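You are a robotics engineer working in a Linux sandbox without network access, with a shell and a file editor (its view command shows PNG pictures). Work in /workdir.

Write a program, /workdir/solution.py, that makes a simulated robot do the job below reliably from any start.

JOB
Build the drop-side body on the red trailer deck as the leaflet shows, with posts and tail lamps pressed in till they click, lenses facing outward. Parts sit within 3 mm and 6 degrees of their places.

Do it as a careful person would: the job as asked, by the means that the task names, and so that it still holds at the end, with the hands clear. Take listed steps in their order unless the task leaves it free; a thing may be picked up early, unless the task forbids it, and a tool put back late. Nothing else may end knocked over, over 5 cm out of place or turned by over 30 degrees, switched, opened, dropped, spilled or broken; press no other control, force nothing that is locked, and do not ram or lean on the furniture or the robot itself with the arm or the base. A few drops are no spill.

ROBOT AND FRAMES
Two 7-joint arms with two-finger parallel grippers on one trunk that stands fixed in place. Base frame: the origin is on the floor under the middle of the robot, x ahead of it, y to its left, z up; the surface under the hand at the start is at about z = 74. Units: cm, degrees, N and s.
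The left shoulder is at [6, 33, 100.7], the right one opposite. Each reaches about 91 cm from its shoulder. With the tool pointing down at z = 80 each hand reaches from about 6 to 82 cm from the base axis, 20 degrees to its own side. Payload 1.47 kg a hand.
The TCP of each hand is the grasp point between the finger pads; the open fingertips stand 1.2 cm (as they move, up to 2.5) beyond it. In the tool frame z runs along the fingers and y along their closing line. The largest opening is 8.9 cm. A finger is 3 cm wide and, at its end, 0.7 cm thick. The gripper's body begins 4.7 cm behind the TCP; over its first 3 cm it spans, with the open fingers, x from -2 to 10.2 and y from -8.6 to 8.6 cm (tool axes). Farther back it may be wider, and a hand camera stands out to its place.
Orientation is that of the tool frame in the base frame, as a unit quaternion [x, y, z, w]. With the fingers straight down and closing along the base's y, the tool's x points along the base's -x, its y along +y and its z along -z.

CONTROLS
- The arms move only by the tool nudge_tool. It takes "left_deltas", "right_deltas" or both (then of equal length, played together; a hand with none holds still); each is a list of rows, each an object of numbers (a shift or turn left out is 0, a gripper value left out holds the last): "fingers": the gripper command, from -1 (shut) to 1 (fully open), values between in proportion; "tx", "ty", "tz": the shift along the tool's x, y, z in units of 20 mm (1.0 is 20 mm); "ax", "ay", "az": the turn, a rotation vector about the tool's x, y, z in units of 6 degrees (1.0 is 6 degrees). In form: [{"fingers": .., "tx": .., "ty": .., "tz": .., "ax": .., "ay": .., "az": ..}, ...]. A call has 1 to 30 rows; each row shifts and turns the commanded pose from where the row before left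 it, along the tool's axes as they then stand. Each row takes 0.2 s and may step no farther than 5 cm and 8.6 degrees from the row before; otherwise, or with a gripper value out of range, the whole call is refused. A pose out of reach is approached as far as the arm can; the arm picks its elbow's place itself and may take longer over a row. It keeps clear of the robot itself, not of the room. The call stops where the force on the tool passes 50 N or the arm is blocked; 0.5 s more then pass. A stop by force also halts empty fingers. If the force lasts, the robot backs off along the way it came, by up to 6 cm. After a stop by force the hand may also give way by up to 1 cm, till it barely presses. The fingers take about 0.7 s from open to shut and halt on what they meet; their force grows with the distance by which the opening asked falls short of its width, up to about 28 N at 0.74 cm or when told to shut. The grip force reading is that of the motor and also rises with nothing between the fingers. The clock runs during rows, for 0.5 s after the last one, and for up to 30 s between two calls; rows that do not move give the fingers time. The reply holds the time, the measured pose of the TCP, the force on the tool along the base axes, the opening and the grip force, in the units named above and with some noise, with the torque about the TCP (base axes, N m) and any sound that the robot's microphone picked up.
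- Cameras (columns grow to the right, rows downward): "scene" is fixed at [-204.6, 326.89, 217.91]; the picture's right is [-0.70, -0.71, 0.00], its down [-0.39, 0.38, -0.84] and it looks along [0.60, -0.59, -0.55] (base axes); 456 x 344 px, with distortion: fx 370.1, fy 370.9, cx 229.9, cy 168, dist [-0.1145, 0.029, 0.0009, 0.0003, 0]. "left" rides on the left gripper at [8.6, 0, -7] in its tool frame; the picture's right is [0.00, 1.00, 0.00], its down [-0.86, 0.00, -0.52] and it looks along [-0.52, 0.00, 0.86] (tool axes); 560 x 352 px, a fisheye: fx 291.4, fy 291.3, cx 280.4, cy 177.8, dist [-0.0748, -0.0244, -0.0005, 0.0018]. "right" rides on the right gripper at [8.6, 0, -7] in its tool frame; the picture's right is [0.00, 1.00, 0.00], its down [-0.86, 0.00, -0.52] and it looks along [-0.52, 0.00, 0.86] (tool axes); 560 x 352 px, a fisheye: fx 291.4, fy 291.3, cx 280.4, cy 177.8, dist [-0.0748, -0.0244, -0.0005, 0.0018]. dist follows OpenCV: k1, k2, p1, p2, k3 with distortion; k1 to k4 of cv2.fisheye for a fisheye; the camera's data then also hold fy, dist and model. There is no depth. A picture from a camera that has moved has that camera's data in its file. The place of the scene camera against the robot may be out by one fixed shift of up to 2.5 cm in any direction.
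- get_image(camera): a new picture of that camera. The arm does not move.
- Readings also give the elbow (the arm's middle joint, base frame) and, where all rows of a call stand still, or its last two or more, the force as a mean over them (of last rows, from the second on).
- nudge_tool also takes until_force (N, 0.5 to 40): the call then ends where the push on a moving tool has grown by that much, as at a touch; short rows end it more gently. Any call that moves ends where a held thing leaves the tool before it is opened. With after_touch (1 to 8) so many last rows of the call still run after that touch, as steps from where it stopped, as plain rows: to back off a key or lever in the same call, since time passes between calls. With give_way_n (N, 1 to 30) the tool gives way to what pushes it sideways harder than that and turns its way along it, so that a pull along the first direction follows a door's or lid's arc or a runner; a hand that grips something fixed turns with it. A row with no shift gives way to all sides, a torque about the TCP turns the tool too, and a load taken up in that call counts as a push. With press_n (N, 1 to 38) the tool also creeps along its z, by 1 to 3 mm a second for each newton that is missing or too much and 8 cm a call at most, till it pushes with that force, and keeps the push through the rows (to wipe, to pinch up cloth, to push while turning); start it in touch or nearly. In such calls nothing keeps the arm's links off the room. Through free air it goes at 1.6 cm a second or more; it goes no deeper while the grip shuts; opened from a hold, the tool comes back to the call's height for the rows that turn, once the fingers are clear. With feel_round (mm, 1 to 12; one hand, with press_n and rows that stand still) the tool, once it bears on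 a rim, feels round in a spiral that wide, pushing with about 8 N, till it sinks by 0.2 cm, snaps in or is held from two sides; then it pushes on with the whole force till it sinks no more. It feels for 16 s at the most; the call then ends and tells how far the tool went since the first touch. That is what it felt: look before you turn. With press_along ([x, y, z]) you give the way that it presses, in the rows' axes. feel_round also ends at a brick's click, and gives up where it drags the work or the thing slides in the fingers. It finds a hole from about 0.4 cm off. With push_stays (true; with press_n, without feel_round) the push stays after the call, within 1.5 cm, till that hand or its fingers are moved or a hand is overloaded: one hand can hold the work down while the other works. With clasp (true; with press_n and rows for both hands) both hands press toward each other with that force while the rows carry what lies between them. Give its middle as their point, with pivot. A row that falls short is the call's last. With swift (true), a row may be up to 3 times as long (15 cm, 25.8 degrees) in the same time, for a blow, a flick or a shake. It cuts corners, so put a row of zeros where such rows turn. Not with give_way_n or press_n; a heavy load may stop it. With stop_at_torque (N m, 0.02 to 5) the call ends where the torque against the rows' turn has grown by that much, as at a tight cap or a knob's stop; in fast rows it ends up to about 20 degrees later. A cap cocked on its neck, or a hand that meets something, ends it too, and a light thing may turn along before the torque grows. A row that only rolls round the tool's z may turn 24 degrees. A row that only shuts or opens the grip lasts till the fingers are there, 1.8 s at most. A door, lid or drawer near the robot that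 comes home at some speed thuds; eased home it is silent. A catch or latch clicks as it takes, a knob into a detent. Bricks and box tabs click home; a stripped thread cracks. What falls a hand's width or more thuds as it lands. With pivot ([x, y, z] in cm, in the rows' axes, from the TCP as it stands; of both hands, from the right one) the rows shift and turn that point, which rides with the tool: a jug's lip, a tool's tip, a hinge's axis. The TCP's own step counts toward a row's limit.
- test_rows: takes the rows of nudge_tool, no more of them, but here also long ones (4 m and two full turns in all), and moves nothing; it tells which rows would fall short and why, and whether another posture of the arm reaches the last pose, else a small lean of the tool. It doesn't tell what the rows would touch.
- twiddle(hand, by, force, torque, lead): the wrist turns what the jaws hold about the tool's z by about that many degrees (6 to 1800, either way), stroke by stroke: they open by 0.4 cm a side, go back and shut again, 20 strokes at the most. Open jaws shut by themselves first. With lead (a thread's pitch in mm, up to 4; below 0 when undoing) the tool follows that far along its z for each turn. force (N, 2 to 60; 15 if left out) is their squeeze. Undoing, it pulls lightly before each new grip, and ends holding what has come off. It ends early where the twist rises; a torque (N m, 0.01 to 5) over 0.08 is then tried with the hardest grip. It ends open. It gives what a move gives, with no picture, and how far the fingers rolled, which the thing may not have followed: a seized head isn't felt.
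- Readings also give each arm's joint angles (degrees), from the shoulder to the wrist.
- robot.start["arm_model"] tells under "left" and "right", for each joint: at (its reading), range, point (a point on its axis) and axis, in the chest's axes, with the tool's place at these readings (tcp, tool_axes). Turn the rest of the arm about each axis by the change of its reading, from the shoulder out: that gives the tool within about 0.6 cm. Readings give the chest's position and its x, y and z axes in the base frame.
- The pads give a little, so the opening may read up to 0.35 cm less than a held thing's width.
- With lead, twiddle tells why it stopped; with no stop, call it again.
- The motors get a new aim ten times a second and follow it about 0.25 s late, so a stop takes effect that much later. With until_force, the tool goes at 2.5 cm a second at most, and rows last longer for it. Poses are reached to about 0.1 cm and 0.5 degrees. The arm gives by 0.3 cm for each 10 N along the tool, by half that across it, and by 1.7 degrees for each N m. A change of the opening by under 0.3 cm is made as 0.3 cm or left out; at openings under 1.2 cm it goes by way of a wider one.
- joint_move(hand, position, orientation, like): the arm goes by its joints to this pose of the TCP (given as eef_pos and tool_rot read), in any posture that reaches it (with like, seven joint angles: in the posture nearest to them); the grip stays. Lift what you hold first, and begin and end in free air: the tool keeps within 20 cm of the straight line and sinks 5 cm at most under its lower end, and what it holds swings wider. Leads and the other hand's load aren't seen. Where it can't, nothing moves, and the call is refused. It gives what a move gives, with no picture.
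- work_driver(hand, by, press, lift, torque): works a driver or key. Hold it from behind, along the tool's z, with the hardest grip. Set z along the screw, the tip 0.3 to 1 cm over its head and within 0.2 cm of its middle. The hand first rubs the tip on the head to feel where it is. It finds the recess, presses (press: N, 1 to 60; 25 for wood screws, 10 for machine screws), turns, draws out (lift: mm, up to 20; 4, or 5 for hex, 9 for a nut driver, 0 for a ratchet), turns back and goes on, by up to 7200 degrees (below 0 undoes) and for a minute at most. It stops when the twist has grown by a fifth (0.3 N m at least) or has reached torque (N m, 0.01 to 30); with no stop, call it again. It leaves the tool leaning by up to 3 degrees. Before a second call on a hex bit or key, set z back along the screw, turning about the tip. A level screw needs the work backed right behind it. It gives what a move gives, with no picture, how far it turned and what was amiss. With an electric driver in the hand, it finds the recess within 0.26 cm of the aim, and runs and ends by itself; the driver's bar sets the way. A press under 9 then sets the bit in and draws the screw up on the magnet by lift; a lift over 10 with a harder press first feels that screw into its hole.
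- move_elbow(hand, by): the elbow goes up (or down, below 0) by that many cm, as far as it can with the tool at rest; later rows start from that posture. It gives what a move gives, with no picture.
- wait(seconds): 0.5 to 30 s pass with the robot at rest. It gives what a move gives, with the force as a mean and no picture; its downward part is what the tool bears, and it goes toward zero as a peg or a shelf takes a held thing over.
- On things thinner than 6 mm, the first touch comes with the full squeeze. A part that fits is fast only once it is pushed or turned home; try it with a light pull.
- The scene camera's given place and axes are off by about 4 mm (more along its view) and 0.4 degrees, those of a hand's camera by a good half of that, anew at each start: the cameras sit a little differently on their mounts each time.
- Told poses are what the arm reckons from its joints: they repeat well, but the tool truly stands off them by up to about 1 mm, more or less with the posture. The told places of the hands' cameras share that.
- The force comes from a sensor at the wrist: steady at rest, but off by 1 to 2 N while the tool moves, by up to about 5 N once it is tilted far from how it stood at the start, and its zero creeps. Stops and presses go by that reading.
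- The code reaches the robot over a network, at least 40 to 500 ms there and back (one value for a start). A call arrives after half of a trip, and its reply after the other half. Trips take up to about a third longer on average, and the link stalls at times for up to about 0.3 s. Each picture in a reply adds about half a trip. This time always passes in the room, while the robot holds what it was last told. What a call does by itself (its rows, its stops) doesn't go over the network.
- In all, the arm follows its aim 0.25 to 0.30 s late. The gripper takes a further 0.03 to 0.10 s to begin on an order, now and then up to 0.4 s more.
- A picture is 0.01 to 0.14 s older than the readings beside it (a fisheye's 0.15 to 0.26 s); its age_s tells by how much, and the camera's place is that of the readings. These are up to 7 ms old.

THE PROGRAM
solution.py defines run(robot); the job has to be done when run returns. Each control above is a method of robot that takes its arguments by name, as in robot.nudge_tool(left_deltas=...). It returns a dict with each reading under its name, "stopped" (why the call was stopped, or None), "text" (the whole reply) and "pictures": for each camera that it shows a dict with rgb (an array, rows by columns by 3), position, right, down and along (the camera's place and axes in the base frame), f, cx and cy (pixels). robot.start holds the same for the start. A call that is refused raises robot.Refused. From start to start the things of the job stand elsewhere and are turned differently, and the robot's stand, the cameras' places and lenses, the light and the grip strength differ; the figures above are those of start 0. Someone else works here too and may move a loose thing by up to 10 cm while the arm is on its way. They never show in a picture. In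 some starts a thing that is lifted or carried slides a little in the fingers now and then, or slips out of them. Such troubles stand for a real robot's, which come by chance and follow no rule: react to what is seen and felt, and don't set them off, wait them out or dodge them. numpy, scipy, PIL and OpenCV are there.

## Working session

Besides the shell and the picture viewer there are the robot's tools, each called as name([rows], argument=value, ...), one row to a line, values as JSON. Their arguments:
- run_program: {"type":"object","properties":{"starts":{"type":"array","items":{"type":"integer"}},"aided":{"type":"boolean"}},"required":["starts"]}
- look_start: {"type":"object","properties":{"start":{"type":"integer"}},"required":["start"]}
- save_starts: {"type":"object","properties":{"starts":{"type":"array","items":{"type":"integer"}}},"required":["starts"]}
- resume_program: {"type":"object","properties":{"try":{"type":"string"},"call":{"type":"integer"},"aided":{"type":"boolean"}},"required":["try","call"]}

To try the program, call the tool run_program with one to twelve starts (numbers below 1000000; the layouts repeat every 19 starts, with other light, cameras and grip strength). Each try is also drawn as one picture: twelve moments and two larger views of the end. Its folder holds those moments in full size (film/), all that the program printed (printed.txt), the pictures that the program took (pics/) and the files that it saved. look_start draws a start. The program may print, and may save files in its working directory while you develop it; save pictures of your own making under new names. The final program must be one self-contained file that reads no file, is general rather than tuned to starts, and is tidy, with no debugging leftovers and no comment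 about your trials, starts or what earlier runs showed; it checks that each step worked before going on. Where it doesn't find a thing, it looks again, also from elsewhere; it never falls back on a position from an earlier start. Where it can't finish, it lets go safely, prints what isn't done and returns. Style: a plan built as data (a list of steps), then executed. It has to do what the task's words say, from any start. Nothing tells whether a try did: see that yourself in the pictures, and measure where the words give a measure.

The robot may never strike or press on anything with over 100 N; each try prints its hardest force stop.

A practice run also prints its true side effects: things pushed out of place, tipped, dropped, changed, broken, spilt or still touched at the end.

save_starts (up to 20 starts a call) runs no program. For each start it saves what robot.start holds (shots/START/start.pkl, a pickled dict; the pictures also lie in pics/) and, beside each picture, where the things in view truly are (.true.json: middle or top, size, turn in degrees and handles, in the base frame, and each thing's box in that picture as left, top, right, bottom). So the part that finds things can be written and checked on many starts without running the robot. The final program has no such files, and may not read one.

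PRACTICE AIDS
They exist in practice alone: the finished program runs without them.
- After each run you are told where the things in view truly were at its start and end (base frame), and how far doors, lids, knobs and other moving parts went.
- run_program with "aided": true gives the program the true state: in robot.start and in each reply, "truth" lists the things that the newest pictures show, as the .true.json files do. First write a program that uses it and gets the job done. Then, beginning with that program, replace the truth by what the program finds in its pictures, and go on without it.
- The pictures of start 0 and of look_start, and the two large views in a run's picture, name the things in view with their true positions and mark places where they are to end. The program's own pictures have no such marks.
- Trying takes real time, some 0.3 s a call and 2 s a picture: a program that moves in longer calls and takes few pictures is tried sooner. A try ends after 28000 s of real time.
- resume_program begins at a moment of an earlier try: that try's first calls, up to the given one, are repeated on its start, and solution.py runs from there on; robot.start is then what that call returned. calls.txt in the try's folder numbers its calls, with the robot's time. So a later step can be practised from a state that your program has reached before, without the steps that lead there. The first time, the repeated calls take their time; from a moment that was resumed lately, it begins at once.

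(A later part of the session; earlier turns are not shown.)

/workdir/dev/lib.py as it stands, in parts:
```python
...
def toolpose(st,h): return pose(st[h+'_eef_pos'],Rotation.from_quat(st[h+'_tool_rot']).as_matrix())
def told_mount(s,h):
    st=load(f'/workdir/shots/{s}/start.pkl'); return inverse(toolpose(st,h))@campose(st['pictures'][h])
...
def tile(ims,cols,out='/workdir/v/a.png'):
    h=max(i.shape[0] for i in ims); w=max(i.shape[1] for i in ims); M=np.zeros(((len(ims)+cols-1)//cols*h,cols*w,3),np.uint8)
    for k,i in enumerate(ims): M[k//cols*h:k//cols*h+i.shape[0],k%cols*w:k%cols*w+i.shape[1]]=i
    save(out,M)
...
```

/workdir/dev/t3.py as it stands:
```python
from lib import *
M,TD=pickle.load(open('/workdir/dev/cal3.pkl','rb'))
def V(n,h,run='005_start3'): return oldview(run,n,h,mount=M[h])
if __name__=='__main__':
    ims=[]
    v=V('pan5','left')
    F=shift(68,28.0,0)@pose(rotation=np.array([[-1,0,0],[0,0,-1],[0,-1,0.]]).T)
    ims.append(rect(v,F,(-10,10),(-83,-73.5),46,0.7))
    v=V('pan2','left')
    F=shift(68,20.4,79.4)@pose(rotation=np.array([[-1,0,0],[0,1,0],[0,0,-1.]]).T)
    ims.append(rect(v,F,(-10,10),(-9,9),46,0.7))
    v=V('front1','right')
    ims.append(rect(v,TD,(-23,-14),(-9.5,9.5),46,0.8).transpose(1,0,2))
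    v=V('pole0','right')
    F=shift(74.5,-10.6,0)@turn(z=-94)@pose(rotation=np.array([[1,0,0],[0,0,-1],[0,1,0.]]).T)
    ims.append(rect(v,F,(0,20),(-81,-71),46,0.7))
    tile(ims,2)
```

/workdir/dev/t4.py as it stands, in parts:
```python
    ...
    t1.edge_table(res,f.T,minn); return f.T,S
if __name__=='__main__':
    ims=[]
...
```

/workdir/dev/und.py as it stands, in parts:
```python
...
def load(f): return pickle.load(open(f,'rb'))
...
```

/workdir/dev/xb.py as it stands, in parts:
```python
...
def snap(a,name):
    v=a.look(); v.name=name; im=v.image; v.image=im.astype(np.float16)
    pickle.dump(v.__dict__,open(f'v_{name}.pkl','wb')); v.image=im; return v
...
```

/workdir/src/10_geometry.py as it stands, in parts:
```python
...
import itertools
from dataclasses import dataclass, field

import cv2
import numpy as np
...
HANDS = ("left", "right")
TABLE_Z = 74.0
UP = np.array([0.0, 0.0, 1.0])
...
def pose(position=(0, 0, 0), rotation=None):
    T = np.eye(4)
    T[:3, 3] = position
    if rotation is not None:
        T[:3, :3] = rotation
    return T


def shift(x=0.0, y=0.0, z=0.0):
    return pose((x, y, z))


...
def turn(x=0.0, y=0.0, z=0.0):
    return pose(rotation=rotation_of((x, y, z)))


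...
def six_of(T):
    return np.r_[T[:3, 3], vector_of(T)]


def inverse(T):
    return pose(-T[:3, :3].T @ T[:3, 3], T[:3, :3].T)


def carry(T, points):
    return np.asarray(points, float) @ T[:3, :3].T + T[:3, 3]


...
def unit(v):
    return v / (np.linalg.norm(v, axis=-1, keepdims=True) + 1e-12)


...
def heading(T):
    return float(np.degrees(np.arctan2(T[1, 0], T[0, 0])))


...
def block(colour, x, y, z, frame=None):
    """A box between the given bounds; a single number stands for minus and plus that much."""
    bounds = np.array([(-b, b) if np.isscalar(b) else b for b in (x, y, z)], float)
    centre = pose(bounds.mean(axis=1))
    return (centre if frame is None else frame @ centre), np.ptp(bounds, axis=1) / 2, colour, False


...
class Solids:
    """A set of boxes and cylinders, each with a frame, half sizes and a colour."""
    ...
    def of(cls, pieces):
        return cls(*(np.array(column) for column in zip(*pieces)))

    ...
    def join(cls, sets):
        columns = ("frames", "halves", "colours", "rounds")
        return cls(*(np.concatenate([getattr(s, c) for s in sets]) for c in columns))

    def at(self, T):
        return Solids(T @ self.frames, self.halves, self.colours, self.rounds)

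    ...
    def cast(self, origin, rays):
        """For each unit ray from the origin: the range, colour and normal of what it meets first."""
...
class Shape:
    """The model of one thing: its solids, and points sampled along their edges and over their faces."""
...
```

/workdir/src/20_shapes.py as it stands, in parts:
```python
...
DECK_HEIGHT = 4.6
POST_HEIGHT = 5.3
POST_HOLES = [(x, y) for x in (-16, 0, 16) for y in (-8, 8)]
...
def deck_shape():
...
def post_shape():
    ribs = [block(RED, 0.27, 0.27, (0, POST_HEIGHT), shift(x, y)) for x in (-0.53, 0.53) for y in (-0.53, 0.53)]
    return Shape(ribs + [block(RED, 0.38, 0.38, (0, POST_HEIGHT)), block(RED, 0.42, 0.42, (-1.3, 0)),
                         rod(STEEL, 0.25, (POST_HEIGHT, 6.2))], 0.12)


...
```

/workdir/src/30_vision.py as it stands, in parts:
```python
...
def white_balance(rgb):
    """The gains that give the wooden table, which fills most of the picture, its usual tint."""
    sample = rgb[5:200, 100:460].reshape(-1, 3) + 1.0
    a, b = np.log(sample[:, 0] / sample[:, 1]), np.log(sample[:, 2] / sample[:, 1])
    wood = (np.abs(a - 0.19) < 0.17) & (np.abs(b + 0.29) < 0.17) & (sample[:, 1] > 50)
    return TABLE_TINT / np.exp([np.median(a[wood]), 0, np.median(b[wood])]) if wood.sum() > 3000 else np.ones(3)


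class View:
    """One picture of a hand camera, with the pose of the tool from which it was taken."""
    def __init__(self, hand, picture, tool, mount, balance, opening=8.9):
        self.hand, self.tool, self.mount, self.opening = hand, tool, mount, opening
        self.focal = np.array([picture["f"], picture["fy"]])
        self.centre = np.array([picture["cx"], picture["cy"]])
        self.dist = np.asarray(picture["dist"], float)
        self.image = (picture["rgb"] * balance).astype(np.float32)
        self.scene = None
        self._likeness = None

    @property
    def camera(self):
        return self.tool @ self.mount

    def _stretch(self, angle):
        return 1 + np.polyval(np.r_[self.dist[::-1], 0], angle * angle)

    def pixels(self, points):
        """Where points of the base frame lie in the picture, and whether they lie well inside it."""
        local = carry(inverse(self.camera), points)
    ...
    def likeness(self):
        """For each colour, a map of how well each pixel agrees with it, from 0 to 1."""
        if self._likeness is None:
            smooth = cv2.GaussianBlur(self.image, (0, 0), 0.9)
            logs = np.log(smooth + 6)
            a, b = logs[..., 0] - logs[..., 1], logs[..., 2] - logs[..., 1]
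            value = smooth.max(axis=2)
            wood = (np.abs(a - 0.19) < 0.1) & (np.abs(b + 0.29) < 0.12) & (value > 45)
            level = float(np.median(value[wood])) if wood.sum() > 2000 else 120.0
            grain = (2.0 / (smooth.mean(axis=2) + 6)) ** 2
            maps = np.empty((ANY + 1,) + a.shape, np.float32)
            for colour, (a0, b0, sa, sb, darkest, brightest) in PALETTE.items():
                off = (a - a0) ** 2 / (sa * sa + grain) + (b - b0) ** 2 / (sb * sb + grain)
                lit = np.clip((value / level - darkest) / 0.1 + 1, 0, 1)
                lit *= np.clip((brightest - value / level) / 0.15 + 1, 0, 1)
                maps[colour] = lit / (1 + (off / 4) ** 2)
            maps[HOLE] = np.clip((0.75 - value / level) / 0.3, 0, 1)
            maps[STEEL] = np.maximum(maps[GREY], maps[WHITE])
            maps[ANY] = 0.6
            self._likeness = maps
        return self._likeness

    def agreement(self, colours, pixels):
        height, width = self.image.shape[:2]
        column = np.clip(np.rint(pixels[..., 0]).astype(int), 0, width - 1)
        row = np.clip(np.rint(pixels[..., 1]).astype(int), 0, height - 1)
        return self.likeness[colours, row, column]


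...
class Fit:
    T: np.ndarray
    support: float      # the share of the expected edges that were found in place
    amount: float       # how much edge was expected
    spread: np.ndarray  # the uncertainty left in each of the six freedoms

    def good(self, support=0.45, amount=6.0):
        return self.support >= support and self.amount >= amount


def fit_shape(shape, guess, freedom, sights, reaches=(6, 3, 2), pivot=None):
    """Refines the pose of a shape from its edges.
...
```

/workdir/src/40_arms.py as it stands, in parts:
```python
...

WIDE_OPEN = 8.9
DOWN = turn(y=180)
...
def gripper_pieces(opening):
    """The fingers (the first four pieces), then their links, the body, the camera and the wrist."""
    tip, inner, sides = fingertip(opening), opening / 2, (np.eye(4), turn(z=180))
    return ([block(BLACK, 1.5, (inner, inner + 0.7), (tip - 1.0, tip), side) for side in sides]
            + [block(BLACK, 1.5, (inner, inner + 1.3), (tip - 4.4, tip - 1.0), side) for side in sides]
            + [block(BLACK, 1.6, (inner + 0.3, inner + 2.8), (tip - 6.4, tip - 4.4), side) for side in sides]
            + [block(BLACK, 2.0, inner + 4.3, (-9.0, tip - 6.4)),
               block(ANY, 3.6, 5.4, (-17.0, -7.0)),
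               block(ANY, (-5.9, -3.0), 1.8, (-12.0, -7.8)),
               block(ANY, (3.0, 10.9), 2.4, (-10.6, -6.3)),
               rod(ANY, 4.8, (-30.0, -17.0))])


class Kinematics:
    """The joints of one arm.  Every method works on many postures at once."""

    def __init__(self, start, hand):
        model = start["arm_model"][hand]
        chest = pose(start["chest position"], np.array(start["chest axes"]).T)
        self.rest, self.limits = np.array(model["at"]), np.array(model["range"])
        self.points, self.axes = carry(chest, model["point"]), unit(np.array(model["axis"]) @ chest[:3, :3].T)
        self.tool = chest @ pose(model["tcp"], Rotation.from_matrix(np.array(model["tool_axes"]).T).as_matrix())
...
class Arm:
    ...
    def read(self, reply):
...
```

```bash
cd /workdir; cat runs/010_start3/log.txt | sed 's/ Tq \[[^]]*\]//' | cut -c1-260
```

```text
regrip r t164.4 [ 36.05 -19.63  83.77] err [-0.    0.   -0.03] [-0.15  0.33 -0.08] F [-0.3  0.  -0.1] w1.60 g28  
press r t166.5 [ 36.   -19.63  83.65] err [-0.05  0.   -0.15] [-0.4   0.25 -0.08] F [-4.  -1.9  3. ] w1.60 g28 row 7 (right hand): UF {'heard': 'snap'}
open r t167.6 [ 36.06 -19.54  83.65] err [ 0.01  0.09 -0.15] [-0.4   0.25 -0.08] F [-0.2  0.2 -0.3] w3.20 g0  
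True
hover r t175.8 [ 74.23 -45.45  89.22] err [-0.01  0.02  0.02] [0.04 0.16 0.18] F [0.2 0.2 0.2] w8.88 g0  
fit p5 [-0.04 -0.14 -0.    0.08  0.1  -0.36] 0.85 54 [0.05 0.03 0.03 0.36 0.44 1.51]
at r t179.6 [ 74.14 -45.4   81.14] err [ 0.01 -0.03 -0.06] [0.01 0.02 0.03] F [0.  0.4 0. ] w3.16 g0  
closed r t180.7 [ 74.15 -45.4   81.16] err [ 0.02 -0.03 -0.04] [0.01 0.02 0.03] F [ 0.   0.4 -0.4] w1.60 g28  
fit p5 at grip [-0.01  0.03 -0.03  0.04  0.03  0.03] 0.68 61 [0.09 0.03 0.07 0.28 0.47 1.7 ]
lift r t182.3 [ 74.06 -45.41  84.18] err [-0.07 -0.04 -0.02] [0.01 0.02 0.03] F [-0.1  0.1 -0.6] w1.60 g28  
fit held [-0.06  0.05 -0.01 -0.04  0.07  0.08] 0.60 60 [0.09 0.03 0.07 0.34 0.79 0.92]
H [-0.02  0.03 -0.04  0.02 -0.    0.03] [-0.02  0.   -0.01  0.06 -0.03 -0.  ] [-0.07 -0.05  0.    0.02 -0.11 -0.08]
True
above r t188.0 [36.79 -3.74 87.32] err [ 0.01 -0.02  0.02] [ 0.18 -0.1   0.11] F [-0.1  0.5 -0.5] w1.60 g28  
fit held [-0.14 -0.01 -0.08 -0.38  0.36  0.24] 0.66 60 [0.07 0.03 0.09 0.41 0.71 1.29]
fit deck [ 0.34 -0.12  0.01 -0.06  0.1   0.02] 0.97 369 [0.03 0.01 0.03 0.11 0.06 0.06]
pre r t189.3 [36.82 -4.08 85.86] err [ 0.17 -0.02  2.04] [ 0.08 -0.16  0.09] F [-0.1  0.5 -0.5] w1.60 g28  
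try (0.2, 0, 0) r t191.5 [36.84 -4.07 84.97] err [ 0.19 -0.01  1.15] [ 0.   -0.08  0.09] F [-0.1  0.1 -0.4] w1.60 g28 row 8 (right hand): UF 
{'press_n': 6, 'give_way_n': 1, 'still': 10} r t194.2 [36.76 -4.07 84.89] err [ 0.11 -0.01  1.07] [-0.24  0.01  0.17] F [-0.9 -0.5  5.8] w1.60 g28  
pre r t196.4 [36.47 -3.99 85.53] err [-0.18  0.07  1.71] [-0.08  0.    0.09] F [ 0.  -0.1 -0.4] w1.60 g28  
try (0, 0.2, 0) r t198.4 [36.61 -3.94 84.92] err [-0.04  0.12  1.1 ] [-0.16 -0.08  0.09] F [0.3 0.4 0.5] w1.60 g28 row 6 (right hand): UF 
{'press_n': 10, 'give_way_n': 1, 'still': 10} r t201.1 [36.7  -3.97 84.9 ] err [0.05 0.09 1.08] [0.18 0.4  0.09] F [1.  0.7 7.7] w1.60 g28  
pre r t203.5 [36.22 -4.31 85.29] err [-0.43 -0.25  1.47] [-0.55  0.5   0.09] F [ 0.1  0.2 -0.4] w1.60 g27  
try (-0.15, -0.15, 0) r t205.0 [36.3  -4.34 85.06] err [-0.35 -0.28  1.24] [-0.55  0.5   0.09] F [-0.1  0.3  0. ] w1.60 g28 row 4 (right hand): UF 
{'give_way_n': 1} r t207.7 [36.33 -4.31 85.06] err [-0.32 -0.25  1.24] [-0.63  0.42  0.09] F [-1.3 -1.6 13.9] w1.60 g28  
pre r t210.0 [36.45 -4.53 85.09] err [-0.2  -0.47  1.27] [-0.14  0.73 -0.07] F [ 0.   0.3 -0.2] w1.60 g28  
try (0, -0.2, 0) r t211.1 [36.43 -4.54 85.09] err [-0.22 -0.48  1.27] [-0.14  0.73  0.09] F [-0.4  0.3 -0.4] w1.60 g28 row 2 (right hand): UF 
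{'press_n': 12, 'still': 10} r t213.8 [36.56 -4.43 85.08] err [-0.09 -0.37  1.26] [-0.07  0.49  0.09] F [-1.9 -1.4 10.6] w1.60 g28  
pre r t216.1 [36.13 -4.02 85.19] err [-0.52  0.04  1.37] [-0.24  0.01 -0.4 ] F [ 0.4  0.  -1. ] w1.60 g28  
try (-0.35, 0.1, 0) r t217.5 [36.21 -4.   85.06] err [-0.44  0.06  1.24] [-0.08  0.   -0.4 ] F [-0.4 -0.4  0.8] w1.60 g28 row 4 (right hand): UF 
{'press_n': 8, 'feel_round': 4, 'still': 4} r t224.1 [36.64 -3.98 83.87] err [-0.01  0.08  0.05] [-0.17 -0.4  -0.07] F [-0.1 -0.3  0.9] w1.60 g28 row 4 (right hand): it sank and bears again, or is held from two sides; cp is now the measured one {'the right too
until r t231.6 [36.7  -4.01 83.74] err [ 0.05  0.05 -0.08] [ 0.16 -0.08  0.09] F [-0.3 -0.4  0.6] w1.60 g28 row 23 (right hand): UF {'heard': 'snap'}
open r t232.7 [36.7  -4.01 83.74] err [ 0.05  0.05 -0.08] [ 0.16 -0.08  0.09] F [ 0.   0.1 -0.3] w3.20 g0  
True
hover l t244.1 [59.81 20.56 88.06] err [ 0.01 -0.04  0.06] [ 0.08  0.08 -0.13] F [0.4 0.  0.4] w8.88 g0  
fit pan0 [-0.05  0.02 -0.   -0.    0.02 -0.16] 0.97 90 [0.06 0.04 0.03 0.5  0.49 0.12]
at l t248.4 [59.83 20.64 80.06] err [ 0.01 -0.01  0.06] [0.07 0.08 0.03] F [0.2 0.1 0.1] w2.16 g0  
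closed l t249.5 [59.81 20.64 80.05] err [-0.01 -0.01  0.05] [0.07 0.08 0.03] F [0.  0.  0.1] w0.56 g26  
fit pan0 at grip [ 0.08 -0.02  0.04  0.1   0.16  0.03] 0.87 81 [0.04 0.03 0.08 0.4  0.43 0.11]
lift l t251.1 [59.75 20.63 82.96] err [-0.07 -0.02 -0.04] [0.07 0.24 0.03] F [-0.1 -0.1 -0.2] w0.56 g27  
fit held [ 0.11  0.07 -0.02  0.5   0.05  0.09] 0.80 86 [0.03 0.04 0.08 0.46 0.51 0.1 ]
H [ 0.01  0.01  0.05 -0.08 -0.06  0.03] [-0.09 -0.02  0.01 -0.18  0.1   0.  ] [-0.2   0.01  0.03 -0.68  0.15 -0.08]
True
above l t257.5 [ 36.46 -11.41  90.85] err [0.02 0.03 0.02] [ 0.13 -0.04  0.11] F [ 0.  -0.2 -0.2] w0.56 g27  
fit held [ 0.03  0.    0.02  0.   -0.33 -0.02] 0.74 68 [0.07 0.05 0.14 0.6  0.9  0.13]
fit deck [ 0.43  0.02  0.04 -0.02  0.02  0.09] 0.90 328 [0.05 0.01 0.04 0.13 0.11 0.1 ]
try (0, 0, 0) l t261.5 [ 36.41 -11.9   87.39] err [-0.03 -0.03  3.52] [ 0.1  -0.06  0.03] F [-0.2 -0.8 -0.3] w0.56 g27  
try (0.15, 0, 0) l t265.0 [ 36.44 -11.77  89.63] err [0.   0.1  5.76] [0.02 0.03 0.03] F [-0.2 -1.1 -0.5] w0.56 g27 row 3 (left hand): UF 
try (-0.15, 0, 0) l t269.5 [ 36.42 -11.99  87.38] err [-0.02 -0.12  3.51] [ 0.1  -0.06  0.03] F [-0.3 -0.3 -0.3] w0.56 g26  
try (0, 0.15, 0) l t274.0 [ 36.31 -11.88  88.63] err [-0.13 -0.01  4.76] [-0.22 -0.21 -0.13] F [ 1.5 -2.4 -1.2] w0.56 g27 row 8 (left hand): UF 
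try (0, -0.15, 0) l t278.7 [ 36.48 -11.95  87.33] err [ 0.04 -0.08  3.46] [ 0.1  -0.06  0.03] F [-0.4 -0.8 -0.1] w0.56 g27  
try (0.3, 0, 0) l t282.2 [ 36.34 -11.64  89.83] err [-0.1   0.23  5.96] [ 0.02 -0.13  0.03] F [ 0.  -2.2  0.4] w0.56 g27 row 3 (left hand): UF 
try (0, 0.3, 0) l t285.8 [ 36.06 -11.9   89.02] err [-0.38 -0.03  5.15] [ 0.1  -0.06  0.03] F [-0.2 -0.1  0.4] w0.56 g27 row 5 (left hand): UF 
try (0, -0.3, 0) l t290.4 [ 36.54 -11.91  87.37] err [ 0.1  -0.04  3.5 ] [0.02 0.03 0.03] F [-2.2 -2.2  0.9] w0.56 g27  
until l t296.9 [ 36.34 -11.92  83.82] err [-0.1  -0.05 -0.05] [ 0.02 -0.13  0.03] F [ 2.2 -2.7 -0.1] w0.56 g27 row 18 (left hand): UF 
True
hover r t312.2 [ 48.61 -45.26  91.35] err [ 0.03 -0.01  0.05] [-0.03  0.16 -0.2 ] F [ 0.1  0.2 -0.1] w8.88 g0  
fit bow0 [ 0.12 -0.1   0.    0.02 -0.07 -0.44] 1.00 98 [0.04 0.04 0.03 0.37 0.48 0.12]
at r t316.4 [ 48.52 -45.35  83.26] err [-0.    0.04 -0.04] [ 0.06  0.05 -0.01] F [-0.1  0.3 -0.3] w2.84 g0  
closed r t317.7 [ 48.52 -45.35  83.28] err [-0.    0.04 -0.02] [-0.1   0.02 -0.01] F [-0.2  0.2  0. ] w1.00 g28  
fit bow0 at grip [ 0.04 -0.05 -0.01  0.35 -0.37 -0.15] 0.94 120 [0.03 0.04 0.04 0.27 0.33 0.13]
lift r t319.4 [ 48.49 -45.36  86.34] err [-0.03  0.03  0.04] [-0.01 -0.05 -0.01] F [-0.2  0.3 -0.2] w1.00 g27  
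fit held [-0.04  0.07  0.04  0.17 -0.65  0.07] 0.87 102 [0.03 0.05 0.04 0.34 0.38 0.15]
H [-0.04 -0.01 -0.02 -0.06  0.09 -0.01] [-0.03 -0.12 -0.01 -0.41 -0.28  0.14] [ 0.1  -0.07 -0.05 -0.58 -0.93  0.07]
True
above r t326.3 [ 43.9  -20.12  94.63] err [-0.04 -0.03 -0.02] [ 0.02  0.14 -0.04] F [-0.5 -0.1 -0.5] w1.00 g28  
fit held [-0.03 -0.   -0.01 -0.09  0.5   0.13] 0.76 113 [0.04 0.04 0.05 0.37 0.71 0.12]
fit deck [ 0.3   0.41 -0.03 -0.19  0.1   0.  ] 0.91 498 [0.02 0.01 0.03 0.07 0.12 0.05]
try (0, 0, 0) r t330.3 [ 43.65 -20.48  92.26] err [0.05 0.02 0.14] [0.17 0.02 0.08] F [0.4 0.2 0.4] w1.00 g28 row 10 (right hand): UF 
try (0.15, 0, 0) r t335.0 [ 43.68 -20.36  92.22] err [0.08 0.14 0.1 ] [0.06 0.02 0.07] F [ 0.3 -0.1  0.8] w1.00 g28 row 10 (right hand): UF 
try (-0.15, 0, 0) r t339.2 [ 43.67 -20.52  92.7 ] err [ 0.07 -0.02  0.58] [ 0.17 -0.1  -0.04] F [ 0.2  0.8 -0.6] w1.00 g28 row 8 (right hand): UF 
try (0, 0.15, 0) r t343.2 [ 43.58 -20.46  93.01] err [-0.02  0.04  0.89] [ 0.06 -0.09 -0.04] F [ 0.7 -0.1 -0.5] w1.00 g28 row 6 (right hand): UF 
try (0, -0.15, 0) r t347.7 [ 43.78 -20.45  92.25] err [0.18 0.05 0.13] [ 0.06  0.02 -0.04] F [-0.2 -0.2  0.4] w1.00 g28 row 10 (right hand): UF 
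try (0.3, 0, 0) r t351.4 [ 43.67 -20.08  93.32] err [0.07 0.42 1.2 ] [ 0.06  0.02 -0.04] F [-0.1  0.   0.2] w1.00 g28 row 5 (right hand): UF 
try (0, 0.3, 0) r t355.0 [ 43.46 -20.41  93.2 ] err [-0.14  0.09  1.08] [ 0.06  0.02 -0.04] F [ 0.5 -0.7  0.4] w1.00 g28 row 5 (right hand): UF 
try (0, -0.3, 0) r t358.6 [ 43.92 -20.45  93.02] err [0.32 0.05 0.9 ] [ 0.06  0.25 -0.04] F [-0.8 -0.4 -0.2] w1.00 g27 row 6 (right hand): UF 
until r t363.5 [ 43.84 -20.38  92.12] err [0.24 0.12 0.  ] [ 0.07  0.36 -0.04] F [-0.1  0.2 -0.2] w1.00 g28 row 12 (right hand): UF 
```

```bash
cd /workdir; python - <<'EOF'
import json,glob,numpy as np
names={}
for s in range(19):
    T={}
    for c in ('scene','left','right'):
        for t in json.load(open(f'shots/{s}/pics/000_{c}.true.json'))['things']:
            if not any(np.allclose(t['centre'],o['centre']) for o in T.get(t['name'],[])): T.setdefault(t['name'],[]).append(t)
    for n in T: names.setdefault(n,[]).append((s,T[n][0]))
    f=lambda n:' '.join('(%.0f,%.0f,%.0f)'%(t['centre'][0],t['centre'][1],t['yaw']) for t in T.get(n,[]))
    print(s,'deck',f('trailer deck'),'head',f('headboard'),'box',f('model toolbox'),'ext',f('model fire extinguisher'),'pole',f('ridge pole'),'lamp',f('tail lamp'))
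for n,v in names.items(): print(n,len(v),v[0][1]['size'],v[0][1]['centre'])
EOF
```

```text
0 deck (62,-5,-91) head (80,28,-117) box (49,39,-99) ext (36,36,-87) pole (76,-11,-88) lamp 
1 deck (59,-11,-90) head (78,23,-90) box (34,5,94) ext (74,7,143) pole (76,-16,-99) lamp 
2 deck (48,-2,153) head (81,36,-95) box (46,34,178) ext (63,20,91) pole (77,-2,-93) lamp 
3 deck (45,-5,88) head (76,20,-91) box (54,32,-103) ext (67,37,-157) pole (74,-11,-94) lamp 
4 deck (63,-0,-91) head (84,31,-117) box (48,22,21) ext (67,48,35) pole (78,-7,-91) lamp 
5 deck (45,-22,-2) head (83,16,-107) box (67,-6,-162) ext (57,24,-2) pole (75,-18,-90) lamp 
6 deck (65,-1,-96) head (83,32,-95) box (48,30,-148) ext (59,42,138) pole (79,2,-90) lamp 
7 deck (46,-6,-176) head (77,28,-92) box (55,44,-143) ext (79,15,-33) pole (73,-10,-95) lamp 
8 deck (47,-8,7) head (77,30,-85) box (35,30,-95) ext (74,12,119) pole (74,-9,-94) lamp 
9 deck (42,-16,-132) head (80,19,-92) box (78,1,-59) ext (61,33,-48) pole (74,-24,-99) lamp 
10 deck (60,-15,-88) head (77,26,-65) box (45,13,58) ext (74,2,-42) pole (76,-20,-87) lamp 
11 deck (59,-1,-80) head (86,32,-110) box (55,49,128) ext (34,23,-175) pole (75,-5,-88) lamp 
12 deck (45,-7,32) head (80,28,-97) box (54,44,-169) ext (88,27,-99) pole (75,-7,-97) lamp 
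13 deck (57,-1,-79) head (78,33,-90) box (54,43,97) ext (86,25,14) pole (76,4,-92) lamp 
14 deck (62,1,-90) head (80,31,-99) box (40,22,58) ext (71,46,64) pole (78,-4,-86) lamp 
15 deck (48,-3,26) head (78,25,-107) box (44,27,-85) ext (49,23,91) pole (76,-13,-90) lamp 
16 deck (48,-7,43) head (78,27,-93) box (52,44,90) ext (74,41,-172) pole (76,-12,-93) lamp 
17 deck (46,-24,177) head (80,21,-83) box (38,-10,89) ext (40,9,-86) pole (72,-17,-94) lamp 
18 deck (54,-14,-15) head (83,27,-87) box (40,32,179) ext (56,37,-148) pole (82,-12,-88) lamp 
trailer deck 19 [43.4, 18.2, 4.6] [62.3, -5.4, 76.3]
side panel 19 [15.1, 0.6, 4.6] [65.9, 35.2, 77.1]
striped tailgate 19 [15.1, 0.6, 4.6] [77.6, 29.1, 77.1]
headboard 19 [15.1, 0.6, 6.8] [80.5, 27.6, 78.2]
roof bow 19 [17.4, 1.4, 8.0] [43.6, -37.4, 79.0]
ridge pole 19 [35.6, 1.2, 1.2] [75.6, -11.0, 77.4]
model toolbox 19 [2.9, 5.7, 3.1] [48.6, 38.8, 75.5]
model fire extinguisher 19 [1.4, 1.4, 4.3] [35.7, 36.0, 76.1]
body post 19 [1.6, 1.6, 7.6] [69.2, -39.7, 78.5]
```

```bash
cd /workdir; cat > dev/t6.py <<'EOF'
from t4 import *
def ldv(f):
    v=View.__new__(View); v.__dict__.update(load(f)); v.image=v.image.astype(np.float32); v._likeness=None; return v
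def show(v,box=None,s=2,g=.75):
    im=(255*np.clip(v.image/255,0,1)**g).astype(np.uint8)
    if box: im=im[box[1]:box[3],box[0]:box[2]]
    im=np.ascontiguousarray(cv2.resize(im,None,fx=s,fy=s,interpolation=cv2.INTER_CUBIC)[::-1,::-1]); cv2.putText(im,str(v.name),(5,16),0,0.55,(255,255,0),1); return im
if __name__=='__main__':
    N=['009_start3/v_above0','009_start3/v_done0','010_start3/v_abovepan0','010_start3/v_donepan0','010_start3/v_abovebow0','010_start3/v_donebow0']
    tile([show(ldv(f'/workdir/runs/{n}.pkl'),(140,0,420,352),2.2) for n in N],3)
EOF
cd dev; python t6.py
```

```text
(no output)
```

View /workdir/v/a.png

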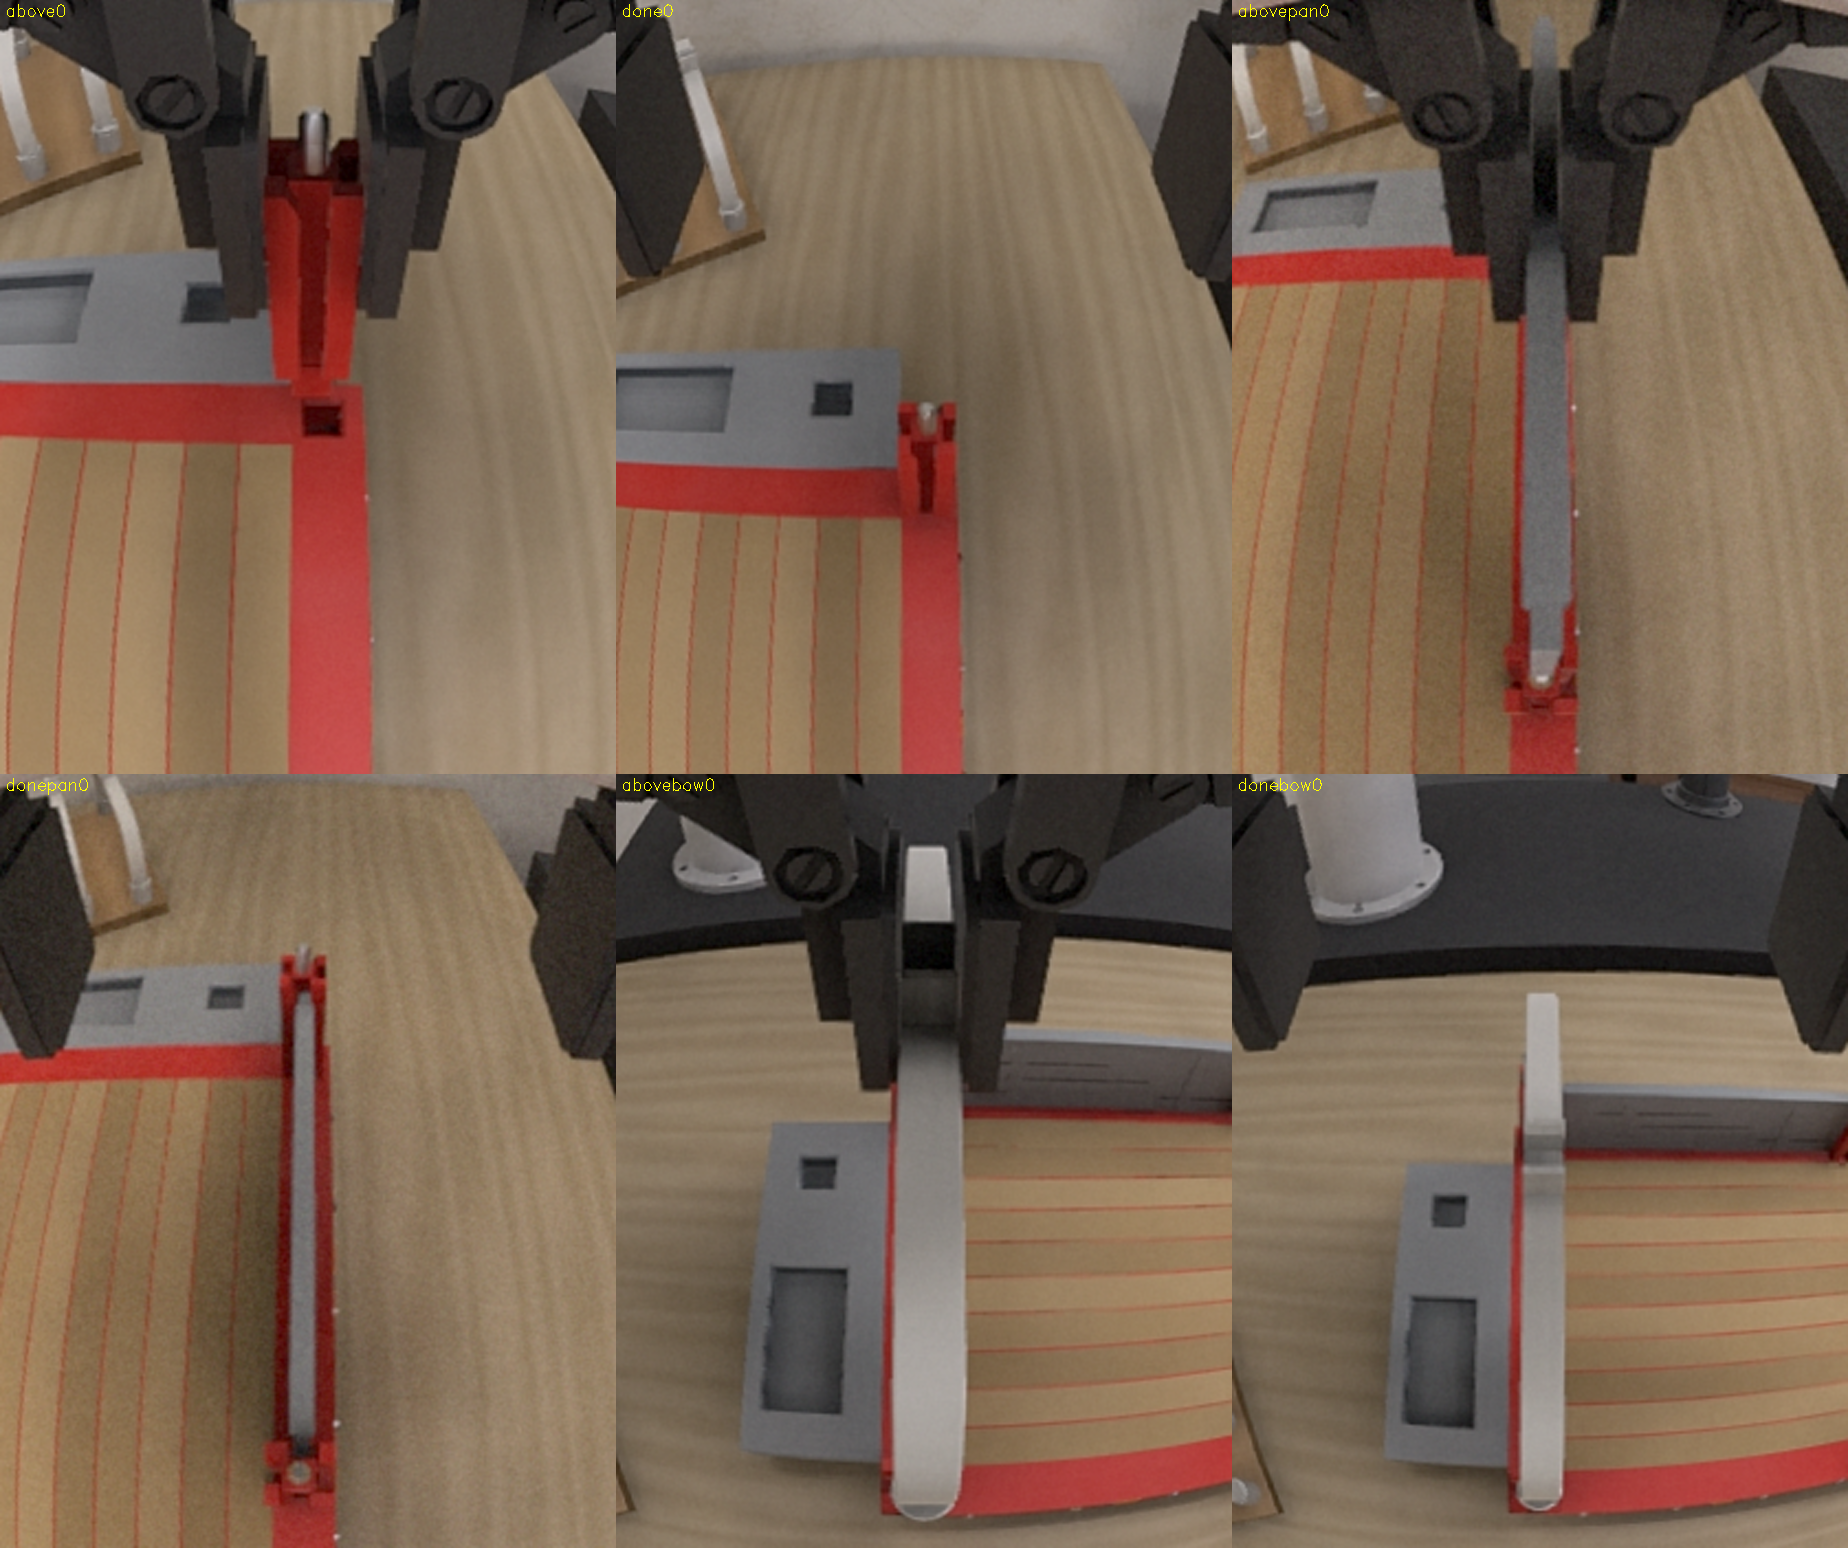

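```bash
cd /workdir; python - <<'EOF'
p='src/40_arms.py'; s=open(p).read()
a=s.index('WIDE_OPEN = 8.9'); b=s.index('class Kinematics')
grip=s[a:b]; s=s[:a]+s[b:]; open(p,'w').write(s)
grip=grip.replace('(tip - 1.0, tip)','(tip - 1.6, tip)').replace('(tip - 4.4, tip - 1.0)','(tip - 4.4, tip - 1.6)')
p='src/20_shapes.py'; s=open(p).read()
s=s.replace('POST_HEIGHT = 5.3','POST_HEIGHT = 5.2').replace("block(RED, 0.42, 0.42, (-1.3, 0)),","block(RED, 0.42, 0.42, (-1.1, 0)),\n                         block(RED, 0.33, 0.33, (-1.3, -1.1)),")
s+='''

def post_block_shape():
    return Shape([block(BROWN, 7.2, 4.5, (0, 2.0))], 0.25)


def bow_rack_shape():
    return Shape([block(BROWN, 9.5, 6.0, (0, 1.0))], 0.25)


def lamp_block_shape():
    return Shape([block(BROWN, 2.0, 4.5, (0, 1.6))], 0.2)


'''+grip.rstrip()+'\n'
open(p,'w').write(s)
EOF
cat > src/35_search.py <<'EOF'


# ---------------------------------------------------------------- finding things

TABLE = Solids.of([block(WOOD, (15, 115), (-80, 130), (TABLE_Z - 4, TABLE_Z))])
WORK_AREA = np.array([(26.0, -66.0), (98.0, 60.0)])
CELL = 0.4


class ColourMap:
    """What a set of views shows on level planes: for each place, how well it agrees with a colour."""

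    def __init__(self, views, area=WORK_AREA):
        self.views, self.corner = views, area[0]
        self.grid = np.stack(np.meshgrid(*(np.arange(low, high, CELL) for low, high in area.T)), axis=-1)
        self.planes, self.layers = {}, {}

    def _plane(self, height):
        points = np.dstack([self.grid, np.full(self.grid.shape[:2], height)])
        for view in self.views:
            pixels, inside = view.pixels(points)
            pixels = pixels.astype(np.float32)
            weight = inside * cv2.remap(view.clear, pixels, None, cv2.INTER_NEAREST)
            yield view, pixels, (weight * 1600 / ((points - view.camera[:3, 3]) ** 2).sum(axis=2)).astype(np.float32)

    def layer(self, colour, height):
        height = round(height * 2) / 2
        if (colour, height) not in self.layers:
            if height not in self.planes:
                self.planes = {height: list(self._plane(height))}
            sights = self.planes[height]
            total = sum(w * cv2.remap(v.likeness[colour], pixels, None, cv2.INTER_LINEAR) for v, pixels, w in sights)
            self.layers[colour, height] = total / (sum(w for _, _, w in sights) + 0.05)
        return self.layers[colour, height]


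def stencils(shape, rest, colours):
    """For each telling colour, at two heights: where on that plane the shape shows the colour."""
    solids, faces = shape.solids.at(rest), carry(rest, shape.face_points)
    size = int(np.ceil((np.linalg.norm(faces[:, :2], axis=1).max() + 2.0) / CELL))
    grid = np.stack(np.meshgrid(*[np.arange(-size, size + 1) * CELL] * 2), axis=-1).reshape(-1, 2)
    eyes = [np.array([0, 0, 45.0])] + [carry(turn(z=a), (18, 0, 45)) for a in range(0, 360, 60)]
    for colour in colours:
        for height in {round(2 * h) / 2 for h in np.percentile(faces[shape.face_colours == colour, 2], (50, 85))}:
            points = np.c_[grid, np.full(len(grid), height)]
            seen = [solids.cast(eye + rest[:3, 3] * UP, unit(points - eye - rest[:3, 3] * UP))[1] for eye in eyes]
            share = np.mean(np.array(seen) == colour, axis=0).reshape(2 * size + 1, -1).astype(np.float32)
            if share.max() > 0.3:
                inner = share ** 2
                ring = cv2.dilate((share > 0.4 * share.max()).astype(np.float32), np.ones((7, 7))) * (1 - share) ** 3
                yield colour, height, inner / inner.sum() - 0.8 * ring / ring.sum()


def likely_poses(colour_map, shape, rest, colours, period, count):
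    """The most promising poses of a shape that lies as in rest, at any place and heading."""
    kernels = list(stencils(shape, rest, colours))
    layers = [colour_map.layer(colour, height) for colour, height, _ in kernels]
    size = len(kernels[0][2])
    step = min(20.0, np.degrees(1.0 / (CELL * size / 2 - 1.6)))
    found = []
    for yaw in np.linspace(0, period, max(1, int(np.ceil(period / step))), endpoint=False):
        warp = cv2.getRotationMatrix2D((size // 2, size // 2), -yaw, 1)
        score = sum(cv2.filter2D(layer, -1, cv2.warpAffine(kernel, warp, (size, size)), borderType=cv2.BORDER_CONSTANT)
                    for layer, (_, _, kernel) in zip(layers, kernels)) / len(kernels)
        rows, columns = np.nonzero((score >= cv2.dilate(score, np.ones((5, 5)))) & (score > 0.12))
        found += [(score[r, c], yaw, colour_map.grid[r, c]) for r, c in zip(rows, columns)]
    chosen = []
    for score, yaw, place in sorted(found, key=lambda entry: -entry[0])[:3000]:
        if all(np.linalg.norm(place - p) > 1.5 or abs((yaw - y + period / 2) % period - period / 2) > 2.5 * step
               for _, y, p in chosen):
            chosen.append((score, yaw, place))
        if len(chosen) == count:
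            break
    return [(score, shift(*place) @ turn(z=yaw) @ rest) for score, yaw, place in chosen]


def colour_agreement(shape, T, sights):
    """How well the faces of a shape show their colours, and how many cm2 of them are in sight."""
    total = area = 0.0
    for view, others in sights:
        points, eye = carry(T, shape.face_points), view.camera[:3, 3]
        pixels, inside = view.pixels(points)
        rays = unit(points - eye)
        facing = -(rays * (shape.face_normals @ T[:3, :3].T)).sum(axis=1)
        keep = inside & (facing > 0.1) & (shape.face_colours != ANY)
        keep &= np.arange(len(keep)) % (1 + keep.sum() // 400) == 0
        met = Solids.join([shape.solids.at(T), others]).cast(eye, rays[keep])[0]
        keep[keep] = met > np.linalg.norm(points[keep] - eye, axis=1) - 0.05
        weights = (facing * shape.face_areas)[keep]
        total += float(weights @ view.agreement(shape.face_colours[keep], pixels[keep]))
        area += float(weights.sum())
    return total / (area + 1e-6), area


def best_views(views, point, count):
    """The views that show this point largest."""
    def worth(view):
        pixel, inside = view.pixels(point)
        if not inside or not view.clear[int(pixel[1]), int(pixel[0])]:
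            return 0.0
        return (1.3 - np.linalg.norm((pixel - view.centre) / view.focal) ** 2) / np.linalg.norm(point - view.camera[:3, 3])
    return [view for view in sorted(views, key=worth, reverse=True)[:count] if worth(view) > 0]


def level_pivot(shape, T):
    """A frame in the middle of the shape whose axes are those of the base."""
    return pose((shape.low + shape.high) / 2, T[:3, :3].T)


def verify(shape, guess, freedom, views, others, reaches=(7, 4, 2)):
    """Fits the shape near a guess.  The fit's merit tells how well both edges and colours agree."""
    pivot = level_pivot(shape, guess)
    sights = [(view, Solids.join([others, view.fingers])) for view in best_views(views, (guess @ pivot)[:3, 3], 4)]
    fit = fit_shape(shape, guess, freedom, sights, reaches, pivot)
    fit.merit = fit.support * colour_agreement(shape, fit.T, sights)[0] * min(1.0, fit.amount / 8) if sights else 0.0
    return fit


def search(colour_map, shape, rests, colours, others, tries=6):
    """Fits of a shape, best first.  rests lists how it may lie, with the turn after which that repeats."""
    seeds = [seed for rest, period in rests for seed in likely_poses(colour_map, shape, rest, colours, period, tries)]
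    seeds.sort(key=lambda seed: -seed[0])
    fits = [verify(shape, T, (0.6, 0.6, 0.06, 0.3, 0.3, 8), colour_map.views, others)
            for score, T in seeds[:tries + 2 * len(rests) - 2] if score > 0.5 * seeds[0][0]]
    return sorted(fits, key=lambda fit: -fit.merit)
EOF
python - <<'EOF'
p='/workdir/src/30_vision.py'; s=open(p).read()
s=s.replace('''        self.scene = None
        self._likeness = None
''','')
s=s.replace('''    def _stretch(self''','''    @cached_property
    def fingers(self):
        return Solids.of(gripper_pieces(self.opening)[:7]).at(self.tool)

    @cached_property
    def clear(self):
        """A map of the pixels that the hand's own fingers do not hide."""
        height, width = self.image.shape[:2]
        pixels = np.stack(np.meshgrid(np.arange(2, width, 4), np.arange(2, height, 4)), axis=-1)
        free = self.fingers.cast(self.camera[:3, 3], self.rays(pixels).reshape(-1, 3))[0] > 1e3
        return cv2.resize(free.reshape(pixels.shape[:2]).astype(np.float32), (width, height), interpolation=0)

    def _stretch(self''')
a=s.index('    @property\n    def likeness'); b=s.index('    def agreement')
body=s[a:b]
body=body.replace('@property','@cached_property').replace('        if self._likeness is None:\n','').replace('            self._likeness = maps\n        return self._likeness','            return maps')
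L=body.split('\n'); body='\n'.join(L[:3]+[l[4:] if l.startswith('            ') else l for l in L[3:]])
s=s[:a]+body+s[b:]
s=s.replace("freedoms\n\n    def good","freedoms\n    merit: float = 0.0\n\n    def good")
open(p,'w').write(s)
p='/workdir/src/10_geometry.py'; s=open(p).read()
s=s.replace("from dataclasses import dataclass, field\n","from dataclasses import dataclass, field\nfrom functools import cached_property, lru_cache\n")
open(p,'w').write(s)
EOF
sed -i 's/v._likeness=None; //' dev/t6.py
sed -i 's/^    v=a.look(); v.name=name;/    v=a.look(); v.name=name;/' dev/xb.py
cat > dev/t7.py <<'EOF'
from t6 import *
D=deck_shape()
for s in range(19):
    st=load(f'/workdir/shots/{s}/start.pkl'); vs=[]
    for h in HANDS:
        p=st['pictures'][h]; vs.append(View(h,p,toolpose(st,h),told_mount(s,h),white_balance(p['rgb'])))
    t=time.time(); fits=search(ColourMap(vs),D,[(shift(0,0,78.6),360)],(RED,GREY),TABLE)
    tr=TT(tt('trailer deck',s)[0],78.6)@shift(.5)
    print(s,'%.1f s'%(time.time()-t),six_of(inverse(tr)@fits[0].T)[[0,1,5]],[round(f.merit,2) for f in fits])
EOF
cd dev; python t7.py
```

```text
0 2.4 s [-0.022 -0.208  0.724] [0.66, 0.65, 0.57, 0.42, 0.28, 0.16]
1 2.5 s [-0.08   0.013  0.275] [0.49, 0.49, 0.44, 0.31, 0.21, 0.17]
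2 2.7 s [ 0.033 -0.135 -0.221] [0.6, 0.6, 0.53, 0.25, 0.21, 0.14]
3 2.9 s [-0.212  0.488 -0.288] [0.6, 0.57, 0.5, 0.18, 0.14, 0.11]
4 2.9 s [-0.089 -0.393  1.193] [0.42, 0.38, 0.38, 0.31, 0.23, 0.18]
5 2.9 s [ 0.118 -0.123  0.511] [0.55, 0.55, 0.51, 0.51, 0.37, 0.26]
6 2.7 s [-0.018 -0.262  0.518] [0.54, 0.54, 0.47, 0.46, 0.27, 0.19]
7 2.5 s [ 0.244  0.344 -0.56 ] [0.71, 0.7, 0.66, 0.49, 0.13, 0.09]
8 2.6 s [-0.42   0.369 -0.041] [0.72, 0.68, 0.3, 0.19, 0.16, 0.16]
9 2.5 s [-0.021  0.29   0.3  ] [0.61, 0.61, 0.6, 0.49, 0.29, 0.26]
10 2.6 s [-0.205 -0.376 -1.437] [0.44, 0.44, 0.43, 0.35, 0.32, 0.26]
11 2.7 s [ 0.357 -0.338 -0.438] [0.5, 0.5, 0.44, 0.38, 0.2, 0.19]
12 2.6 s [-0.172  0.229 -0.316] [0.76, 0.76, 0.67, 0.67, 0.26, 0.23]
13 2.7 s [0.098 0.013 0.198] [0.54, 0.46, 0.3, 0.23, 0.16, 0.15]
14 2.6 s [-0.098 -0.23  -1.036] [0.42, 0.34, 0.31, 0.26, 0.22, 0.17]
15 2.6 s [-0.054 -0.28  -0.353] [0.65, 0.65, 0.6, 0.6, 0.49, 0.42]
16 2.3 s [-0.064 -0.194 -0.27 ] [0.68, 0.67, 0.61, 0.56, 0.19, 0.12]
17 2.6 s [ 0.283  0.223 -0.556] [0.66, 0.66, 0.59, 0.59, 0.12, 0.12]
18 2.7 s [ 0.108 -0.198  0.545] [0.55, 0.48, 0.47, 0.44, 0.33, 0.16]
```

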